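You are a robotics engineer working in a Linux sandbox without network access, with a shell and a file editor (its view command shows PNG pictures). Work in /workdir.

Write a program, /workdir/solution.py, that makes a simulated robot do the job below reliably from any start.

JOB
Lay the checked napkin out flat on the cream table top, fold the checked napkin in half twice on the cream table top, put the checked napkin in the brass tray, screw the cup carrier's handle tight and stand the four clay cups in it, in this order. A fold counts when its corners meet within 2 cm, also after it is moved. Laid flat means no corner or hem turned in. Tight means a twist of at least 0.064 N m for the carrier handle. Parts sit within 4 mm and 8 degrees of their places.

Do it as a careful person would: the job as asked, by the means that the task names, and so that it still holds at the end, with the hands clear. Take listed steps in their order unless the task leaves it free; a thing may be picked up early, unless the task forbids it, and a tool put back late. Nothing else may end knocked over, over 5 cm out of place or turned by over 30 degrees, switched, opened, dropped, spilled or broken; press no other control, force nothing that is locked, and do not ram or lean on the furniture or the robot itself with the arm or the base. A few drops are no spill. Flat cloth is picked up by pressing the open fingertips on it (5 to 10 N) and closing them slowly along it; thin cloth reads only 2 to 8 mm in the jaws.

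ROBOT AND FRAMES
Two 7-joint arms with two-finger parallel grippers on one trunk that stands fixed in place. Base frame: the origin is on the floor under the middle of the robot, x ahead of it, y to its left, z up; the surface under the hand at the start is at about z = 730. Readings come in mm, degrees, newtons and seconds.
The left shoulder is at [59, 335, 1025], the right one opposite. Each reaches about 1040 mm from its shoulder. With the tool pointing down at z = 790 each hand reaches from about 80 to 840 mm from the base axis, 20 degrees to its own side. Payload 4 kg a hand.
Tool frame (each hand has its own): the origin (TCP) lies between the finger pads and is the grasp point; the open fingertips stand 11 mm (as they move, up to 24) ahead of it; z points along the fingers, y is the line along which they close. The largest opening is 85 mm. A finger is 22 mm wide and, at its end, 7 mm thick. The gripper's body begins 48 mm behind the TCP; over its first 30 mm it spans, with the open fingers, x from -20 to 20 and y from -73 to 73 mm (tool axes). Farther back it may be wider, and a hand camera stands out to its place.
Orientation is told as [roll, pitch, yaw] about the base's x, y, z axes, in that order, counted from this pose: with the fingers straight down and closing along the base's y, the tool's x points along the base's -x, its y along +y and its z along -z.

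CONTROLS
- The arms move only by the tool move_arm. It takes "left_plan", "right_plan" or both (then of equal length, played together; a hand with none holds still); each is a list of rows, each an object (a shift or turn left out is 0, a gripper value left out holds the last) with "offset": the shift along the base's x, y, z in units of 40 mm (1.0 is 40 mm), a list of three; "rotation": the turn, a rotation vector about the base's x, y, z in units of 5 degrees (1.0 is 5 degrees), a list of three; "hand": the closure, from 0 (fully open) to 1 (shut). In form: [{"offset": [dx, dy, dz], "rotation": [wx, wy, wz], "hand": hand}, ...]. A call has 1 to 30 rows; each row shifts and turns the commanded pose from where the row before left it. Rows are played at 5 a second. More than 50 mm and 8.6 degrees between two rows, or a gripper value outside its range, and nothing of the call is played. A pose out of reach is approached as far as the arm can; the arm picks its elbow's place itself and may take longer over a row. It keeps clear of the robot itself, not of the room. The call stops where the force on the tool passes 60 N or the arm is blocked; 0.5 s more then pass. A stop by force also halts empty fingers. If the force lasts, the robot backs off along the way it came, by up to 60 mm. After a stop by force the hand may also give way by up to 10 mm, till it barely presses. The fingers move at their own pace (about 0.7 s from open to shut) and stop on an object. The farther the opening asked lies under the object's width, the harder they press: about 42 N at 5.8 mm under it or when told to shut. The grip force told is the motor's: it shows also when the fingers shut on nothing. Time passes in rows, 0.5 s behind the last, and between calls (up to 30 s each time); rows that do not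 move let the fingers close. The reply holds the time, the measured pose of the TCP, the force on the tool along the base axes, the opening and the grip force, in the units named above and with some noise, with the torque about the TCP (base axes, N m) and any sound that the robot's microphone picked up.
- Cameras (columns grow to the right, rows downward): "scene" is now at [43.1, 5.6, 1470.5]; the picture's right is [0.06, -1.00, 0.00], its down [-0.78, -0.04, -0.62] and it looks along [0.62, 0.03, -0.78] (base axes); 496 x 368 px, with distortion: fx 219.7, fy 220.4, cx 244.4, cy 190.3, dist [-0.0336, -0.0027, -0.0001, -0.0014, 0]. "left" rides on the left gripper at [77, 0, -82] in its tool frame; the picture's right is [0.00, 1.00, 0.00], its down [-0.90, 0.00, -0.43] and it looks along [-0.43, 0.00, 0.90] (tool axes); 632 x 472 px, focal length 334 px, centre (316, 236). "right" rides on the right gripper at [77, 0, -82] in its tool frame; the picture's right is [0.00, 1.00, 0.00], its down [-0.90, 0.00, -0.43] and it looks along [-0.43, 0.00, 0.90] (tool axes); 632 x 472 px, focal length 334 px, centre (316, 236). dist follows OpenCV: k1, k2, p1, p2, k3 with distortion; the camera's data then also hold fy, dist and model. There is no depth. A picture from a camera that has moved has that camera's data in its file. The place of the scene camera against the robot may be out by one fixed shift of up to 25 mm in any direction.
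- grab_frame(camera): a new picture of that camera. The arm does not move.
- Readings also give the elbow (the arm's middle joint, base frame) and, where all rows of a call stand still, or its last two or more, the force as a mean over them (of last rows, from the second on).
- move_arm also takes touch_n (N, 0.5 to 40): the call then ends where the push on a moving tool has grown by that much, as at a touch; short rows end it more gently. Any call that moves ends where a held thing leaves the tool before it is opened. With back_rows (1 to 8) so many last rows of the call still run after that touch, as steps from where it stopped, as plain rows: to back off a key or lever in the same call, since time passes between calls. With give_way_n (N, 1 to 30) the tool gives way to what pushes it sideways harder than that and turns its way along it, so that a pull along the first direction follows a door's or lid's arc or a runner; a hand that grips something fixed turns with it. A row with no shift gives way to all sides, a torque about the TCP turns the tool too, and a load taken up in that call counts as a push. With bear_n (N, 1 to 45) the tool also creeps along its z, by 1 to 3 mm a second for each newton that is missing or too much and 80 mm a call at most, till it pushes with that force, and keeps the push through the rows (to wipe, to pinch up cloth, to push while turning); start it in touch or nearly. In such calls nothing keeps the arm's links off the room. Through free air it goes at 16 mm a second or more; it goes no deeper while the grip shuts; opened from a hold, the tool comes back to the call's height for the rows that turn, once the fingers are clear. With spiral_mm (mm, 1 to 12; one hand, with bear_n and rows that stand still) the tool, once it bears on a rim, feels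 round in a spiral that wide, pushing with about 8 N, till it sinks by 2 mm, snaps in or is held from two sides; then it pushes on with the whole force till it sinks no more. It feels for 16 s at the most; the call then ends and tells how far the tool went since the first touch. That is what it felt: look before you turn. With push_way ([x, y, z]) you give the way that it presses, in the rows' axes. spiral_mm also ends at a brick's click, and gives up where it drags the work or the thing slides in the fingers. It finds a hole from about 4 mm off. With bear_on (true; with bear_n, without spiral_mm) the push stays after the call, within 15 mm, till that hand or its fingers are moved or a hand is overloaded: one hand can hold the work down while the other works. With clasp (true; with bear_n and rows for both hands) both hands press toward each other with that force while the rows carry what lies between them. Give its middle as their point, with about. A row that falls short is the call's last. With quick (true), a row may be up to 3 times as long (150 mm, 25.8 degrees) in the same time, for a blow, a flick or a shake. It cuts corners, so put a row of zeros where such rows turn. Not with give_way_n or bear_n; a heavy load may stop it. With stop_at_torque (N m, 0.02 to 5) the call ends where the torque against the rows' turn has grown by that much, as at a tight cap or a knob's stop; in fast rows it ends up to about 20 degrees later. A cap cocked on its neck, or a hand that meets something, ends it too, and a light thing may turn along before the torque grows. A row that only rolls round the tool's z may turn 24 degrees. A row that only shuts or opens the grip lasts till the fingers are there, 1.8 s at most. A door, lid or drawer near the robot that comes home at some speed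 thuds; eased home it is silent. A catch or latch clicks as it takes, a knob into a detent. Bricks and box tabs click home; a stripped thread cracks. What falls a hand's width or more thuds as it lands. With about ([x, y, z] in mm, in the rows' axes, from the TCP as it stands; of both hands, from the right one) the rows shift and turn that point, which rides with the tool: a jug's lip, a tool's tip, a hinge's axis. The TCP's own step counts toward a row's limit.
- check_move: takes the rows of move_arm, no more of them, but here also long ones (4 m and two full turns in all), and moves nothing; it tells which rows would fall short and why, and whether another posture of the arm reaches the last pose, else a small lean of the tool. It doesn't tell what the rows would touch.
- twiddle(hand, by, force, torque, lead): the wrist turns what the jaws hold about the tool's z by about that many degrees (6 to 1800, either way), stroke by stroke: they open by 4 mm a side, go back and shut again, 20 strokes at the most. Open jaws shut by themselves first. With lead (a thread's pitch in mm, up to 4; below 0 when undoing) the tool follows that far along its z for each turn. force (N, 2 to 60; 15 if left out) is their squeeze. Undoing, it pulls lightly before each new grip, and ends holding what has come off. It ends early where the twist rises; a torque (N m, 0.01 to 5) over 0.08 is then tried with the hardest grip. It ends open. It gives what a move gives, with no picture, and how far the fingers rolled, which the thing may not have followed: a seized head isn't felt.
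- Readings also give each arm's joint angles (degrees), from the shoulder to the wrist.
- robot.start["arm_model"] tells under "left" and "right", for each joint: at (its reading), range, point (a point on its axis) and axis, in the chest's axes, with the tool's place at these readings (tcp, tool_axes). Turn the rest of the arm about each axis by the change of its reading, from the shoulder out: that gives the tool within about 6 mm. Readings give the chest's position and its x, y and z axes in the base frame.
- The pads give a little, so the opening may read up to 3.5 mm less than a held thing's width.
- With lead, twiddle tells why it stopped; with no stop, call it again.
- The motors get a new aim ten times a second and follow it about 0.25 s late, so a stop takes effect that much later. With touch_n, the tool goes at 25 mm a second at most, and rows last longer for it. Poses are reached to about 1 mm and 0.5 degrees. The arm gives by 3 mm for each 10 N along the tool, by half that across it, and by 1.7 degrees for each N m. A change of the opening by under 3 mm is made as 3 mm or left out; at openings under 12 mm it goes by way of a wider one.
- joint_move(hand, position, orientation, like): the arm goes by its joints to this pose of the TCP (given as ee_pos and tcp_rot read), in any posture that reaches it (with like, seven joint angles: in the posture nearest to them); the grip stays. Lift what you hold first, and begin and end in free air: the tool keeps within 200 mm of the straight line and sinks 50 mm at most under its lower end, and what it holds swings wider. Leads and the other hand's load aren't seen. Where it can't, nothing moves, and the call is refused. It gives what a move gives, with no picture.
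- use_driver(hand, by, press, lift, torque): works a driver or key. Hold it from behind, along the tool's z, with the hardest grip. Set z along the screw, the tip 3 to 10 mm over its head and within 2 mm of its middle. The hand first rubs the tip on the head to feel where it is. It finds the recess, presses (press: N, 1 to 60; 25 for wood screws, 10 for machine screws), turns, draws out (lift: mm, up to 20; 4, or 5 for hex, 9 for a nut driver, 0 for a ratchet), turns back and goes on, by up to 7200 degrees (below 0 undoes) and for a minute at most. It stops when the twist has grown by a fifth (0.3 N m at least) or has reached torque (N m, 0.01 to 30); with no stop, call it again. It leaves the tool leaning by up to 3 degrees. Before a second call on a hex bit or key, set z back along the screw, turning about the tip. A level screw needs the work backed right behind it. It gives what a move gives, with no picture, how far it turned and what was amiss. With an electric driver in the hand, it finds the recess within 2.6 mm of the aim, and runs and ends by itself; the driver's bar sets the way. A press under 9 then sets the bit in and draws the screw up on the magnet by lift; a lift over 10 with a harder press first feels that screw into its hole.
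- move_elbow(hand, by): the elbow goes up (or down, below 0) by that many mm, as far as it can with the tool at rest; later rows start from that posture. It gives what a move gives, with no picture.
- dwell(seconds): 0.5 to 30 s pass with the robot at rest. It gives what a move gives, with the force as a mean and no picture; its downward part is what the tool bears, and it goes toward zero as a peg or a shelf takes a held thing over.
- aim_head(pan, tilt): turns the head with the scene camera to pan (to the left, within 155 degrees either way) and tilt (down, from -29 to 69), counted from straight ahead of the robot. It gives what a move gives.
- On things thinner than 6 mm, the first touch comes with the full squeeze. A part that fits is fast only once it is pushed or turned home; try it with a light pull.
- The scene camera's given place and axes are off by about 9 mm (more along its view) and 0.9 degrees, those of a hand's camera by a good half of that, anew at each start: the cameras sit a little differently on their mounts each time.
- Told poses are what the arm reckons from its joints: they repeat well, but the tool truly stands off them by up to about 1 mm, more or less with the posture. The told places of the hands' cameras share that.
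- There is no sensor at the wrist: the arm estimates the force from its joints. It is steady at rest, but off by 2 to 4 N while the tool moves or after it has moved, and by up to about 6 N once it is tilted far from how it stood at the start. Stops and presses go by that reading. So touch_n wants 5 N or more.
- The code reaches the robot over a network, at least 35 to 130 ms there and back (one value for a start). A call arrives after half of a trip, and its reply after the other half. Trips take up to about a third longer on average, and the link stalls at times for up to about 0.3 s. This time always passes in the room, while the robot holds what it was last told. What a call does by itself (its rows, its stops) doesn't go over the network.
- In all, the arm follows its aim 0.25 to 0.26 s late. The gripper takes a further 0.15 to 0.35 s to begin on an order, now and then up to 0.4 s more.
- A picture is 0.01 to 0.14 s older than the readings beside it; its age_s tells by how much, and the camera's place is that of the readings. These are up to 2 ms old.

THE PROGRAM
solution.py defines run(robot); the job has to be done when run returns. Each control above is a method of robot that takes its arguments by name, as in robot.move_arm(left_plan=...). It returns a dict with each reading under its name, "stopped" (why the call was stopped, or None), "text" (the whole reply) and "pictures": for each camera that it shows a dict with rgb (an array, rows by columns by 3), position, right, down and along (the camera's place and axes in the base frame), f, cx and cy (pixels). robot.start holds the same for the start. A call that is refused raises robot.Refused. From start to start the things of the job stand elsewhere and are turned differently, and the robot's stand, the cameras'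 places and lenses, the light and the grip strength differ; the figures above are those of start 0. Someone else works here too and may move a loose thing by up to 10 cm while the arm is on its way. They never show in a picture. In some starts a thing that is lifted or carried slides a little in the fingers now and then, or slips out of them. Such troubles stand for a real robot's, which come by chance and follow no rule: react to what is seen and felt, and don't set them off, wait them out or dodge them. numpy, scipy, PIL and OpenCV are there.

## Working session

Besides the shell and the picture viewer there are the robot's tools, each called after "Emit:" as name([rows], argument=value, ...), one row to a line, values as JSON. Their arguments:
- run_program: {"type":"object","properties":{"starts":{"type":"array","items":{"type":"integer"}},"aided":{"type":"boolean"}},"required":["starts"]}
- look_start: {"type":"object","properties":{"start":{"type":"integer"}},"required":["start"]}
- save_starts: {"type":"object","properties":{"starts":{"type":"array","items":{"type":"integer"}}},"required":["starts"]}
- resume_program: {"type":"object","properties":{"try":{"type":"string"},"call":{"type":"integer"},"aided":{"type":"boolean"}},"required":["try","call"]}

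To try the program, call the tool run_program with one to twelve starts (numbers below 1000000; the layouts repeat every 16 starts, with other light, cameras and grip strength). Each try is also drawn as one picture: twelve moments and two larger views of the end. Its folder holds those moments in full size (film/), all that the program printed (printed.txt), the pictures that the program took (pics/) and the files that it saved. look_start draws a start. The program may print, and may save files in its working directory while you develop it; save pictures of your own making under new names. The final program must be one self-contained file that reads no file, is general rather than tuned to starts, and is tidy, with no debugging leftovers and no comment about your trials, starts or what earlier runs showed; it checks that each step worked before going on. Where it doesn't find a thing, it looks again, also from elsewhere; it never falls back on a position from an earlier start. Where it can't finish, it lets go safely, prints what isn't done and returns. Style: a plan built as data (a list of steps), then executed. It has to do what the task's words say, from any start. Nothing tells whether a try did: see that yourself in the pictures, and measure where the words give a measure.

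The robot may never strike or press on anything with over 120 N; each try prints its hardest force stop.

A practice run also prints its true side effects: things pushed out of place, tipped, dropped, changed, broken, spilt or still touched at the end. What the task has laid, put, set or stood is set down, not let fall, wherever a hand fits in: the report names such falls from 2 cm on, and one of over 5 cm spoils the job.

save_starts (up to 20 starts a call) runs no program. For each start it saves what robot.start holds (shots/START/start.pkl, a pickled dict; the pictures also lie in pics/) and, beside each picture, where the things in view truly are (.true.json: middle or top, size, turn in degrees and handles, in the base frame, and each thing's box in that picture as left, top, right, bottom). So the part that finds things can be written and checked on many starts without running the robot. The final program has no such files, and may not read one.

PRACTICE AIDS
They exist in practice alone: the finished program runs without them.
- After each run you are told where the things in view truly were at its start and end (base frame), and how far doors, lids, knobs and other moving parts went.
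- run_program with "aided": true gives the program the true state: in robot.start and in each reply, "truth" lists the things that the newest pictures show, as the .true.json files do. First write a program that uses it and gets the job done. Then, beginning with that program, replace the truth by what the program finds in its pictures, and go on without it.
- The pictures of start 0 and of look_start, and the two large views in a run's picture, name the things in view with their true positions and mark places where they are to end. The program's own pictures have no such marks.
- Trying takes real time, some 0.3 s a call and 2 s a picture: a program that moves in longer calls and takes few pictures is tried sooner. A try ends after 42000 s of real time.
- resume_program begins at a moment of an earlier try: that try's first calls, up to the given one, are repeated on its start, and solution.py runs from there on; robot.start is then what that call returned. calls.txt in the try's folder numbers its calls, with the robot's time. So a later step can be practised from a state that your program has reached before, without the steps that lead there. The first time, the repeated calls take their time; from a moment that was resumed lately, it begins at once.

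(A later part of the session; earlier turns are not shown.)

Emit:
run_program(starts=[705,706,707,709,710,712,713,715,716,717,718,719], aided=true)

```text
start 705: the program ran to its end; ended at 293 s after 123 calls; force stops 0; side effects: none; picture: runs/091_start705/film.png
truly, at the start (base frame, mm): checked napkin middle [676.0, -50.0, 746.0], its own corners [[720.0, 57.0, 738.0], [650.0, -24.0, 730.0], [648.0, -169.0, 757.0], [760.0, -65.0, 732.0]], 19% lying open; cream table top top [670.0, 10.0, 730.0], turned -90.0 degrees; tea tray top [555.0, -289.0, 734.0], turned -81.0 degrees; cup carrier middle [465.0, 384.0, 753.0], turned 96.0 degrees; clay tea cup middle [615.0, 265.0, 762.0], turned -154.0 degrees; clay tea cup middle [611.0, 405.0, 762.0], turned 141.0 degrees; clay tea cup middle [710.0, 442.0, 762.0], turned -91.0 degrees; clay tea cup middle [716.0, 275.0, 762.0], turned -89.0 degrees; carrier handle middle [675.0, 160.0, 793.0], turned -57.0 degrees; brass tray middle [555.0, -289.0, 741.0], turned -81.0 degrees
truly, at the end (base frame, mm): checked napkin middle [676.0, -50.0, 746.0], its own corners [[720.0, 57.0, 738.0], [650.0, -24.0, 730.0], [648.0, -169.0, 757.0], [760.0, -65.0, 732.0]], 19% lying open; cream table top top [670.0, 10.0, 730.0], turned -90.0 degrees; tea tray top [555.0, -289.0, 734.0], turned -81.0 degrees; cup carrier middle [467.0, 346.0, 753.0], turned 93.0 degrees; clay tea cup middle [658.0, 296.0, 753.0], turned -61.0 degrees; clay tea cup middle [611.0, 405.0, 762.0], turned 141.0 degrees; clay tea cup middle [710.0, 442.0, 762.0], turned -91.0 degrees; clay tea cup middle [716.0, 275.0, 762.0], turned -89.0 degrees; carrier handle middle [467.0, 346.0, 828.0], turned -39.0 degrees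; brass tray middle [555.0, -289.0, 741.0], turned -81.0 degrees; carrier leaflet middle [864.0, 215.0, 863.0], turned -88.0 degrees; microwave door middle [628.0, -704.0, 1051.0], turned to 0.0 degrees (shut 0.0, open 100.0)
truly, parts that move: microwave door turns from 0 (shut) to 100 (open) degrees: 0 at the start, 0 to 0 on the way, 0 at the end

start 706: the program ran to its end; ended at 349 s after 129 calls; force stops 0; side effects: none; picture: runs/091_start706/film.png
truly, at the start (base frame, mm): checked napkin middle [586.0, 86.0, 746.0], its own corners [[675.0, 157.0, 731.0], [566.0, 108.0, 730.0], [499.0, -10.0, 731.0], [620.0, 60.0, 730.0]], 18% lying open; cream table top top [670.0, 110.0, 730.0], turned -90.0 degrees; tea tray top [645.0, -193.0, 734.0], turned -94.0 degrees; cup carrier middle [478.0, 336.0, 753.0], turned 74.0 degrees; clay tea cup middle [631.0, 526.0, 762.0], turned -108.0 degrees; clay tea cup middle [509.0, 520.0, 762.0], turned -166.0 degrees; clay tea cup middle [718.0, 511.0, 762.0], turned 89.0 degrees; clay tea cup middle [684.0, 367.0, 762.0], turned -141.0 degrees; carrier handle middle [626.0, 251.0, 793.0], turned -118.0 degrees; brass tray middle [645.0, -193.0, 741.0], turned -94.0 degrees
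truly, at the end (base frame, mm): checked napkin middle [586.0, 86.0, 746.0], its own corners [[676.0, 156.0, 731.0], [566.0, 108.0, 730.0], [499.0, -10.0, 731.0], [620.0, 60.0, 730.0]], 18% lying open; cream table top top [670.0, 110.0, 730.0], turned -90.0 degrees; tea tray top [645.0, -193.0, 734.0], turned -94.0 degrees; cup carrier middle [478.0, 336.0, 753.0], turned 71.0 degrees; clay tea cup middle [536.0, 363.0, 771.0], turned 25.0 degrees; clay tea cup middle [505.0, 283.0, 771.0], turned -125.0 degrees; clay tea cup middle [452.0, 392.0, 771.0], turned -11.0 degrees; clay tea cup middle [424.0, 311.0, 771.0], turned -160.0 degrees; carrier handle middle [478.0, 336.0, 828.0], turned -105.0 degrees; brass tray middle [645.0, -193.0, 741.0], turned -94.0 degrees; carrier leaflet middle [866.0, 360.0, 863.0], turned -89.0 degrees; microwave door middle [628.0, -604.0, 1051.0], turned to 0.0 degrees (shut 0.0, open 100.0)
truly, parts that move: microwave door turns from 0 (shut) to 100 (open) degrees: 0 at the start, 0 to 0 on the way, 0 at the end

start 707: the program ran to its end; ended at 282 s after 94 calls; force stops 0; side effects: none; picture: runs/091_start707/film.png
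truly, at the start (base frame, mm): checked napkin middle [605.0, -3.0, 746.0], its own corners [[613.0, 113.0, 732.0], [589.0, 2.0, 730.0], [608.0, -122.0, 731.0], [643.0, 27.0, 730.0]], 17% lying open; cream table top top [670.0, 10.0, 730.0], turned -90.0 degrees; tea tray top [634.0, -299.0, 734.0], turned -104.0 degrees; cup carrier middle [458.0, 289.0, 753.0], turned -83.0 degrees; clay tea cup middle [569.0, 437.0, 762.0], turned 108.0 degrees; clay tea cup middle [604.0, 310.0, 762.0], turned 124.0 degrees; clay tea cup middle [685.0, 416.0, 762.0], turned -91.0 degrees; clay tea cup middle [702.0, 338.0, 762.0], turned -90.0 degrees; carrier handle middle [686.0, 210.0, 793.0], turned -114.0 degrees; brass tray middle [634.0, -299.0, 741.0], turned -104.0 degrees
truly, at the end (base frame, mm): checked napkin middle [605.0, -3.0, 746.0], its own corners [[613.0, 113.0, 732.0], [589.0, 2.0, 730.0], [608.0, -122.0, 731.0], [643.0, 27.0, 730.0]], 17% lying open; cream table top top [670.0, 10.0, 730.0], turned -90.0 degrees; tea tray top [634.0, -299.0, 734.0], turned -104.0 degrees; cup carrier middle [459.0, 289.0, 753.0], turned -83.0 degrees; clay tea cup middle [496.0, 336.0, 771.0], turned -142.0 degrees; clay tea cup middle [411.0, 328.0, 771.0], turned 124.0 degrees; clay tea cup middle [505.0, 250.0, 771.0], turned -31.0 degrees; clay tea cup middle [420.0, 242.0, 771.0], turned -50.0 degrees; carrier handle middle [459.0, 289.0, 828.0], turned -114.0 degrees; brass tray middle [634.0, -299.0, 741.0], turned -104.0 degrees; carrier leaflet middle [862.0, 238.0, 863.0], turned -93.0 degrees; microwave door middle [628.0, -704.0, 1051.0], turned to 0.0 degrees (shut 0.0, open 100.0)
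truly, parts that move: microwave door turns from 0 (shut) to 100 (open) degrees: 0 at the start, 0 to 0 on the way, 0 at the end

start 709: the program ran to its end; ended at 273 s after 96 calls; force stops 0; side effects: none; picture: runs/091_start709/film.png
truly, at the start (base frame, mm): checked napkin middle [591.0, 26.0, 743.0], its own corners [[674.0, 103.0, 731.0], [572.0, 64.0, 730.0], [510.0, -71.0, 731.0], [663.0, 1.0, 731.0]], 19% lying open; cream table top top [670.0, 10.0, 730.0], turned -90.0 degrees; tea tray top [553.0, -305.0, 734.0], turned -97.0 degrees; cup carrier middle [472.0, 278.0, 753.0], turned -4.0 degrees; clay tea cup middle [576.0, 437.0, 762.0], turned -90.0 degrees; clay tea cup middle [611.0, 356.0, 762.0], turned -97.0 degrees; clay tea cup middle [716.0, 370.0, 762.0], turned 75.0 degrees; clay tea cup middle [613.0, 162.0, 762.0], turned 115.0 degrees; carrier handle middle [733.0, 250.0, 793.0], turned -86.0 degrees; brass tray middle [553.0, -305.0, 741.0], turned -97.0 degrees; carrier leaflet middle [872.0, 225.0, 863.0], turned -90.0 degrees
truly, at the end (base frame, mm): checked napkin middle [591.0, 26.0, 743.0], its own corners [[674.0, 103.0, 731.0], [572.0, 64.0, 730.0], [510.0, -71.0, 731.0], [663.0, 1.0, 731.0]], 19% lying open; cream table top top [670.0, 10.0, 730.0], turned -90.0 degrees; tea tray top [553.0, -305.0, 734.0], turned -97.0 degrees; cup carrier middle [472.0, 279.0, 753.0], turned -4.0 degrees; clay tea cup middle [517.0, 319.0, 771.0], turned 21.0 degrees; clay tea cup middle [511.0, 233.0, 771.0], turned -89.0 degrees; clay tea cup middle [433.0, 326.0, 771.0], turned 59.0 degrees; clay tea cup middle [427.0, 240.0, 771.0], turned 135.0 degrees; carrier handle middle [472.0, 279.0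, 828.0], turned -89.0 degrees; brass tray middle [553.0, -305.0, 741.0], turned -97.0 degrees; carrier leaflet middle [872.0, 225.0, 863.0], turned -90.0 degrees; microwave door middle [628.0, -704.0, 1051.0], turned to 0.0 degrees (shut 0.0, open 100.0)
truly, parts that move: microwave door turns from 0 (shut) to 100 (open) degrees: 0 at the start, 0 to 0 on the way, 0 at the end

start 710: the program ran to its end; ended at 261 s after 93 calls; force stops 0; side effects: none; picture: runs/091_start710/film.png
truly, at the start (base frame, mm): checked napkin middle [600.0, 60.0, 744.0], its own corners [[685.0, 146.0, 731.0], [582.0, 100.0, 731.0], [510.0, -40.0, 731.0], [644.0, 30.0, 733.0]], 17% lying open; cream table top top [620.0, 60.0, 730.0], turned -90.0 degrees; tea tray top [544.0, -261.0, 734.0], turned -93.0 degrees; cup carrier middle [456.0, 259.0, 753.0], turned -174.0 degrees; clay tea cup middle [533.0, 439.0, 762.0], turned -114.0 degrees; clay tea cup middle [642.0, 255.0, 762.0], turned -108.0 degrees; clay tea cup middle [371.0, 427.0, 762.0], turned 178.0 degrees; clay tea cup middle [659.0, 364.0, 762.0], turned -91.0 degrees; carrier handle middle [588.0, 349.0, 793.0], turned -87.0 degrees; brass tray middle [544.0, -261.0, 741.0], turned -93.0 degrees; carrier leaflet middle [812.0, 274.0, 863.0], turned -87.0 degrees
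truly, at the end (base frame, mm): checked napkin middle [600.0, 60.0, 744.0], its own corners [[685.0, 146.0, 731.0], [582.0, 100.0, 731.0], [510.0, -40.0, 731.0], [644.0, 30.0, 733.0]], 17% lying open; cream table top top [620.0, 60.0, 730.0], turned -90.0 degrees; tea tray top [544.0, -261.0, 734.0], turned -93.0 degrees; cup carrier middle [457.0, 260.0, 753.0], turned -177.0 degrees; clay tea cup middle [499.0, 305.0, 771.0], turned -124.0 degrees; clay tea cup middle [412.0, 301.0, 771.0], turned -97.0 degrees; clay tea cup middle [502.0, 221.0, 771.0], turned 73.0 degrees; clay tea cup middle [417.0, 215.0, 771.0], turned -92.0 degrees; carrier handle middle [457.0, 260.0, 828.0], turned -97.0 degrees; brass tray middle [544.0, -261.0, 741.0], turned -93.0 degrees; carrier leaflet middle [812.0, 274.0, 863.0], turned -87.0 degrees; microwave door middle [578.0, -654.0, 1051.0], turned to 0.0 degrees (shut 0.0, open 100.0)
truly, parts that move: microwave door turns from 0 (shut) to 100 (open) degrees: 0 at the start, 0 to 0 on the way, 0 at the end

start 712: the program ran to its end; ended at 341 s after 130 calls; force stops 0; side effects: none; picture: runs/091_start712/film.png
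truly, at the start (base frame, mm): checked napkin middle [649.0, 126.0, 745.0], its own corners [[698.0, 231.0, 731.0], [612.0, 155.0, 731.0], [624.0, -7.0, 731.0], [697.0, 106.0, 730.0]], 17% lying open; cream table top top [620.0, 110.0, 730.0], turned -90.0 degrees; tea tray top [592.0, -179.0, 734.0], turned -87.0 degrees; cup carrier middle [416.0, 447.0, 753.0], turned 73.0 degrees; clay tea cup middle [661.0, 404.0, 762.0], turned -86.0 degrees; clay tea cup middle [561.0, 418.0, 762.0], turned -88.0 degrees; clay tea cup middle [645.0, 258.0, 762.0], turned 23.0 degrees; clay tea cup middle [659.0, 512.0, 762.0], turned 65.0 degrees; carrier handle middle [574.0, 346.0, 793.0], turned -110.0 degrees; brass tray middle [592.0, -179.0, 741.0], turned -87.0 degrees
truly, at the end (base frame, mm): checked napkin middle [649.0, 126.0, 745.0], its own corners [[697.0, 232.0, 731.0], [612.0, 155.0, 731.0], [624.0, -7.0, 731.0], [697.0, 106.0, 730.0]], 17% lying open; cream table top top [620.0, 110.0, 730.0], turned -90.0 degrees; tea tray top [592.0, -179.0, 734.0], turned -87.0 degrees; cup carrier middle [417.0, 447.0, 753.0], turned 71.0 degrees; clay tea cup middle [471.0, 474.0, 771.0], turned -122.0 degrees; clay tea cup middle [389.0, 501.0, 771.0], turned -122.0 degrees; clay tea cup middle [362.0, 421.0, 771.0], turned 175.0 degrees; clay tea cup middle [445.0, 392.0, 771.0], turned 45.0 degrees; carrier handle middle [417.0, 447.0, 828.0], turned -92.0 degrees; brass tray middle [592.0, -179.0, 741.0], turned -87.0 degrees; carrier leaflet middle [817.0, 341.0, 863.0], turned -91.0 degrees; microwave door middle [578.0, -604.0, 1051.0], turned to 0.0 degrees (shut 0.0, open 100.0)
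truly, parts that move: microwave door turns from 0 (shut) to 100 (open) degrees: 0 at the start, 0 to 0 on the way, 0 at the end

start 713: the program ran to its end; ended at 270 s after 98 calls; force stops 0; side effects: none; picture: runs/091_start713/film.png
truly, at the start (base frame, mm): checked napkin middle [563.0, -7.0, 747.0], its own corners [[653.0, 74.0, 731.0], [541.0, 18.0, 731.0], [473.0, -99.0, 731.0], [600.0, -28.0, 743.0]], 17% lying open; cream table top top [620.0, 10.0, 730.0], turned -90.0 degrees; tea tray top [584.0, -310.0, 734.0], turned -92.0 degrees; cup carrier middle [439.0, 369.0, 753.0], turned 89.0 degrees; clay tea cup middle [656.0, 198.0, 762.0], turned 112.0 degrees; clay tea cup middle [397.0, 129.0, 762.0], turned -122.0 degrees; clay tea cup middle [622.0, 421.0, 762.0], turned -34.0 degrees; clay tea cup middle [596.0, 301.0, 762.0], turned -21.0 degrees; carrier handle middle [561.0, 209.0, 793.0], turned -86.0 degrees; brass tray middle [584.0, -310.0, 741.0], turned -92.0 degrees; carrier leaflet middle [819.0, 250.0, 863.0], turned -90.0 degrees
truly, at the end (base frame, mm): checked napkin middle [563.0, -7.0, 747.0], its own corners [[653.0, 74.0, 731.0], [541.0, 18.0, 731.0], [473.0, -99.0, 731.0], [600.0, -28.0, 743.0]], 17% lying open; cream table top top [620.0, 10.0, 730.0], turned -90.0 degrees; tea tray top [584.0, -310.0, 734.0], turned -92.0 degrees; cup carrier middle [438.0, 345.0, 753.0], turned 85.0 degrees; clay tea cup middle [390.0, 307.0, 771.0], turned 122.0 degrees; clay tea cup middle [398.0, 391.0, 771.0], turned -91.0 degrees; clay tea cup middle [484.0, 384.0, 771.0], turned 16.0 degrees; clay tea cup middle [478.0, 299.0, 771.0], turned -21.0 degrees; carrier handle middle [438.0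, 345.0, 828.0], turned -79.0 degrees; brass tray middle [584.0, -310.0, 741.0], turned -92.0 degrees; carrier leaflet middle [819.0, 250.0, 863.0], turned -90.0 degrees; microwave door middle [578.0, -704.0, 1051.0], turned to 0.0 degrees (shut 0.0, open 100.0)
truly, parts that move: microwave door turns from 0 (shut) to 100 (open) degrees: 0 at the start, 0 to 0 on the way, 0 at the end

start 715: the program ran to its end; ended at 279 s after 96 calls; force stops 0; side effects: none; picture: runs/091_start715/film.png
truly, at the start (base frame, mm): checked napkin middle [575.0, -41.0, 747.0], its own corners [[631.0, 60.0, 732.0], [563.0, 3.0, 731.0], [529.0, -154.0, 731.0], [625.0, -52.0, 730.0]], 16% lying open; cream table top top [670.0, 10.0, 730.0], turned -90.0 degrees; tea tray top [586.0, -285.0, 734.0], turned -94.0 degrees; cup carrier middle [461.0, 318.0, 753.0], turned -93.0 degrees; clay tea cup middle [603.0, 367.0, 762.0], turned -19.0 degrees; clay tea cup middle [527.0, 126.0, 762.0], turned 125.0 degrees; clay tea cup middle [691.0, 411.0, 762.0], turned -93.0 degrees; clay tea cup middle [608.0, 238.0, 762.0], turned -110.0 degrees; carrier handle middle [692.0, 230.0, 793.0], turned -94.0 degrees; brass tray middle [586.0, -285.0, 741.0], turned -94.0 degrees; carrier leaflet middle [874.0, 260.0, 863.0], turned -91.0 degrees
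truly, at the end (base frame, mm): checked napkin middle [575.0, -41.0, 747.0], its own corners [[631.0, 60.0, 732.0], [563.0, 3.0, 731.0], [529.0, -154.0, 731.0], [625.0, -52.0, 730.0]], 16% lying open; cream table top top [670.0, 10.0, 730.0], turned -90.0 degrees; tea tray top [586.0, -285.0, 734.0], turned -94.0 degrees; cup carrier middle [462.0, 318.0, 753.0], turned -95.0 degrees; clay tea cup middle [414.0, 278.0, 771.0], turned -29.0 degrees; clay tea cup middle [499.0, 271.0, 771.0], turned 141.0 degrees; clay tea cup middle [507.0, 358.0, 771.0], turned -62.0 degrees; clay tea cup middle [424.0, 365.0, 771.0], turned -110.0 degrees; carrier handle middle [462.0, 318.0, 828.0], turned -86.0 degrees; brass tray middle [586.0, -285.0, 741.0], turned -94.0 degrees; carrier leaflet middle [874.0, 260.0, 863.0], turned -91.0 degrees; microwave door middle [628.0, -704.0, 1051.0], turned to 0.0 degrees (shut 0.0, open 100.0)
truly, parts that move: microwave door turns from 0 (shut) to 100 (open) degrees: 0 at the start, 0 to 0 on the way, 0 at the end

start 716: the program ran to its end; ended at 285 s after 100 calls; force stops 0; side effects: none; picture: runs/091_start716/film.png
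truly, at the start (base frame, mm): checked napkin middle [635.0, -46.0, 745.0], its own corners [[686.0, 45.0, 739.0], [601.0, -22.0, 730.0], [592.0, -165.0, 731.0], [683.0, -87.0, 731.0]], 18% lying open; cream table top top [670.0, 10.0, 730.0], turned -90.0 degrees; tea tray top [530.0, -292.0, 734.0], turned -93.0 degrees; cup carrier middle [454.0, 344.0, 753.0], turned -88.0 degrees; clay tea cup middle [598.0, 387.0, 762.0], turned -34.0 degrees; clay tea cup middle [491.0, 127.0, 762.0], turned 82.0 degrees; clay tea cup middle [702.0, 420.0, 762.0], turned -94.0 degrees; clay tea cup middle [696.0, 313.0, 762.0], turned -77.0 degrees; carrier handle middle [625.0, 265.0, 793.0], turned -101.0 degrees; brass tray middle [530.0, -292.0, 741.0], turned -93.0 degrees
truly, at the end (base frame, mm): checked napkin middle [635.0, -46.0, 745.0], its own corners [[686.0, 45.0, 739.0], [601.0, -22.0, 730.0], [592.0, -165.0, 731.0], [683.0, -87.0, 731.0]], 18% lying open; cream table top top [670.0, 10.0, 730.0], turned -90.0 degrees; tea tray top [530.0, -292.0, 734.0], turned -93.0 degrees; cup carrier middle [454.0, 344.0, 753.0], turned -91.0 degrees; clay tea cup middle [411.0, 387.0, 771.0], turned -44.0 degrees; clay tea cup middle [499.0, 388.0, 771.0], turned 111.0 degrees; clay tea cup middle [497.0, 302.0, 771.0], turned -95.0 degrees; clay tea cup middle [412.0, 302.0, 771.0], turned -76.0 degrees; carrier handle middle [454.0, 344.0, 828.0], turned -93.0 degrees; brass tray middle [530.0, -292.0, 741.0], turned -93.0 degrees; carrier leaflet middle [855.0, 209.0, 863.0], turned -87.0 degrees; microwave door middle [628.0, -704.0, 1051.0], turned to 0.0 degrees (shut 0.0, open 100.0)
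truly, parts that move: microwave door turns from 0 (shut) to 100 (open) degrees: 0 at the start, 0 to 0 on the way, 0 at the end

start 717: the program ran to its end; ended at 250 s after 86 calls; force stops 0; side effects: none; picture: runs/091_start717/film.png
truly, at the start (base frame, mm): checked napkin middle [630.0, -26.0, 745.0], its own corners [[655.0, 87.0, 731.0], [609.0, -13.0, 731.0], [612.0, -164.0, 731.0], [681.0, -33.0, 733.0]], 17% lying open; cream table top top [670.0, 10.0, 730.0], turned -90.0 degrees; tea tray top [526.0, -305.0, 734.0], turned -96.0 degrees; cup carrier middle [438.0, 325.0, 753.0], turned 120.0 degrees; clay tea cup middle [603.0, 351.0, 762.0], turned -76.0 degrees; clay tea cup middle [633.0, 266.0, 762.0], turned -173.0 degrees; clay tea cup middle [690.0, 413.0, 762.0], turned 100.0 degrees; clay tea cup middle [633.0, 163.0, 762.0], turned -141.0 degrees; carrier handle middle [712.0, 255.0, 793.0], turned -69.0 degrees; brass tray middle [526.0, -305.0, 741.0], turned -96.0 degrees
truly, at the end (base frame, mm): checked napkin middle [630.0, -26.0, 745.0], its own corners [[655.0, 87.0, 731.0], [609.0, -13.0, 731.0], [612.0, -164.0, 731.0], [681.0, -33.0, 733.0]], 17% lying open; cream table top top [670.0, 10.0, 730.0], turned -90.0 degrees; tea tray top [526.0, -305.0, 734.0], turned -96.0 degrees; cup carrier middle [437.0, 324.0, 753.0], turned 118.0 degrees; clay tea cup middle [455.0, 381.0, 771.0], turned -46.0 degrees; clay tea cup middle [380.0, 341.0, 771.0], turned 147.0 degrees; clay tea cup middle [418.0, 265.0, 771.0], turned 39.0 degrees; clay tea cup middle [496.0, 305.0, 771.0], turned -91.0 degrees; carrier handle middle [437.0, 324.0, 828.0], turned -54.0 degrees; brass tray middle [526.0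, -305.0, 741.0], turned -96.0 degrees; carrier leaflet middle [869.0, 240.0, 863.0], turned -89.0 degrees; microwave door middle [628.0, -704.0, 1051.0], turned to 0.0 degrees (shut 0.0, open 100.0)
truly, parts that move: microwave door turns from 0 (shut) to 100 (open) degrees: 0 at the start, 0 to 0 on the way, 0 at the end

start 718: the program ran to its end; ended at 287 s after 99 calls; force stops 0; side effects: none; picture: runs/091_start718/film.png
truly, at the start (base frame, mm): checked napkin middle [690.0, 58.0, 742.0], its own corners [[718.0, 171.0, 732.0], [648.0, 79.0, 730.0], [696.0, -72.0, 751.0], [766.0, 63.0, 731.0]], 18% lying open; cream table top top [720.0, 110.0, 730.0], turned -90.0 degrees; tea tray top [598.0, -199.0, 734.0], turned -88.0 degrees; cup carrier middle [528.0, 393.0, 753.0], turned 71.0 degrees; clay tea cup middle [678.0, 523.0, 762.0], turned -89.0 degrees; clay tea cup middle [740.0, 287.0, 762.0], turned 80.0 degrees; clay tea cup middle [762.0, 541.0, 762.0], turned -91.0 degrees; clay tea cup middle [728.0, 426.0, 762.0], turned -177.0 degrees; carrier handle middle [659.0, 287.0, 793.0], turned -89.0 degrees; brass tray middle [598.0, -199.0, 741.0], turned -88.0 degrees
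truly, at the end (base frame, mm): checked napkin middle [690.0, 58.0, 742.0], its own corners [[718.0, 171.0, 732.0], [648.0, 79.0, 730.0], [696.0, -72.0, 751.0], [766.0, 63.0, 731.0]], 18% lying open; cream table top top [720.0, 110.0, 730.0], turned -90.0 degrees; tea tray top [598.0, -199.0, 734.0], turned -88.0 degrees; cup carrier middle [530.0, 394.0, 753.0], turned 67.0 degrees; clay tea cup middle [552.0, 338.0, 771.0], turned 13.0 degrees; clay tea cup middle [474.0, 370.0, 771.0], turned 75.0 degrees; clay tea cup middle [585.0, 416.0, 771.0], turned 19.0 degrees; clay tea cup middle [507.0, 451.0, 771.0], turned 57.0 degrees; carrier handle middle [530.0, 394.0, 828.0], turned -79.0 degrees; brass tray middle [598.0, -199.0, 741.0], turned -88.0 degrees; carrier leaflet middle [919.0, 350.0, 863.0], turned -90.0 degrees; microwave door middle [678.0, -604.0, 1051.0], turned to 0.0 degrees (shut 0.0, open 100.0)
truly, parts that move: microwave door turns from 0 (shut) to 100 (open) degrees: 0 at the start, 0 to 0 on the way, 0 at the end

start 719: the program ran to its end; ended at 286 s after 97 calls; force stops 0; side effects: none; picture: runs/091_start719/film.png
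truly, at the start (base frame, mm): checked napkin middle [682.0, 38.0, 747.0], its own corners [[744.0, 132.0, 733.0], [653.0, 67.0, 730.0], [629.0, -72.0, 731.0], [755.0, 23.0, 730.0]], 18% lying open; cream table top top [670.0, 60.0, 730.0], turned -90.0 degrees; tea tray top [623.0, -257.0, 734.0], turned -98.0 degrees; cup carrier middle [445.0, 386.0, 753.0], turned -5.0 degrees; clay tea cup middle [617.0, 466.0, 762.0], turned 12.0 degrees; clay tea cup middle [615.0, 366.0, 762.0], turned -51.0 degrees; clay tea cup middle [715.0, 497.0, 762.0], turned -43.0 degrees; clay tea cup middle [598.0, 252.0, 762.0], turned 58.0 degrees; carrier handle middle [704.0, 325.0, 793.0], turned -96.0 degrees; brass tray middle [623.0, -257.0, 741.0], turned -98.0 degrees
truly, at the end (base frame, mm): checked napkin middle [682.0, 38.0, 747.0], its own corners [[744.0, 132.0, 733.0], [653.0, 67.0, 730.0], [629.0, -72.0, 731.0], [755.0, 23.0, 730.0]], 18% lying open; cream table top top [670.0, 60.0, 730.0], turned -90.0 degrees; tea tray top [623.0, -257.0, 734.0], turned -98.0 degrees; cup carrier middle [444.0, 387.0, 753.0], turned -9.0 degrees; clay tea cup middle [394.0, 353.0, 771.0], turned 62.0 degrees; clay tea cup middle [409.0, 435.0, 771.0], turned -60.0 degrees; clay tea cup middle [493.0, 424.0, 771.0], turned 66.0 degrees; clay tea cup middle [478.0, 339.0, 771.0], turned 59.0 degrees; carrier handle middle [444.0, 387.0, 828.0], turned -90.0 degrees; brass tray middle [623.0, -257.0, 741.0], turned -98.0 degrees; carrier leaflet middle [871.0, 286.0, 863.0], turned -90.0 degrees; microwave door middle [628.0, -654.0, 1051.0], turned to 0.0 degrees (shut 0.0, open 100.0)
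truly, parts that move: microwave door turns from 0 (shut) to 100 (open) degrees: 0 at the start, 0 to 0 on the way, 0 at the end
```

```bash
cd /workdir; ls; wc -l src/*.py src/header.txt
```

```text
pics
runs
shots
solution.py
src
start0
tools
viz
   289 src/carrier.py
   163 src/cell.py
   480 src/cloth.py
    76 src/dev.py
    39 src/dev2.py
    33 src/devcar.py
    68 src/devjob.py
    51 src/devrun.py
    17 src/exp.py
    13 src/exp10.py
    15 src/exp2.py
     8 src/exp3.py
    55 src/exp4.py
    17 src/exp5.py
    34 src/exp6.py
    15 src/exp7.py
    17 src/exp8.py
     7 src/exp9.py
   457 src/find.py
    82 src/job.py
   251 src/motion.py
   116 src/sight.py
    13 src/var.py
    14 src/header.txt
  2330 total
```

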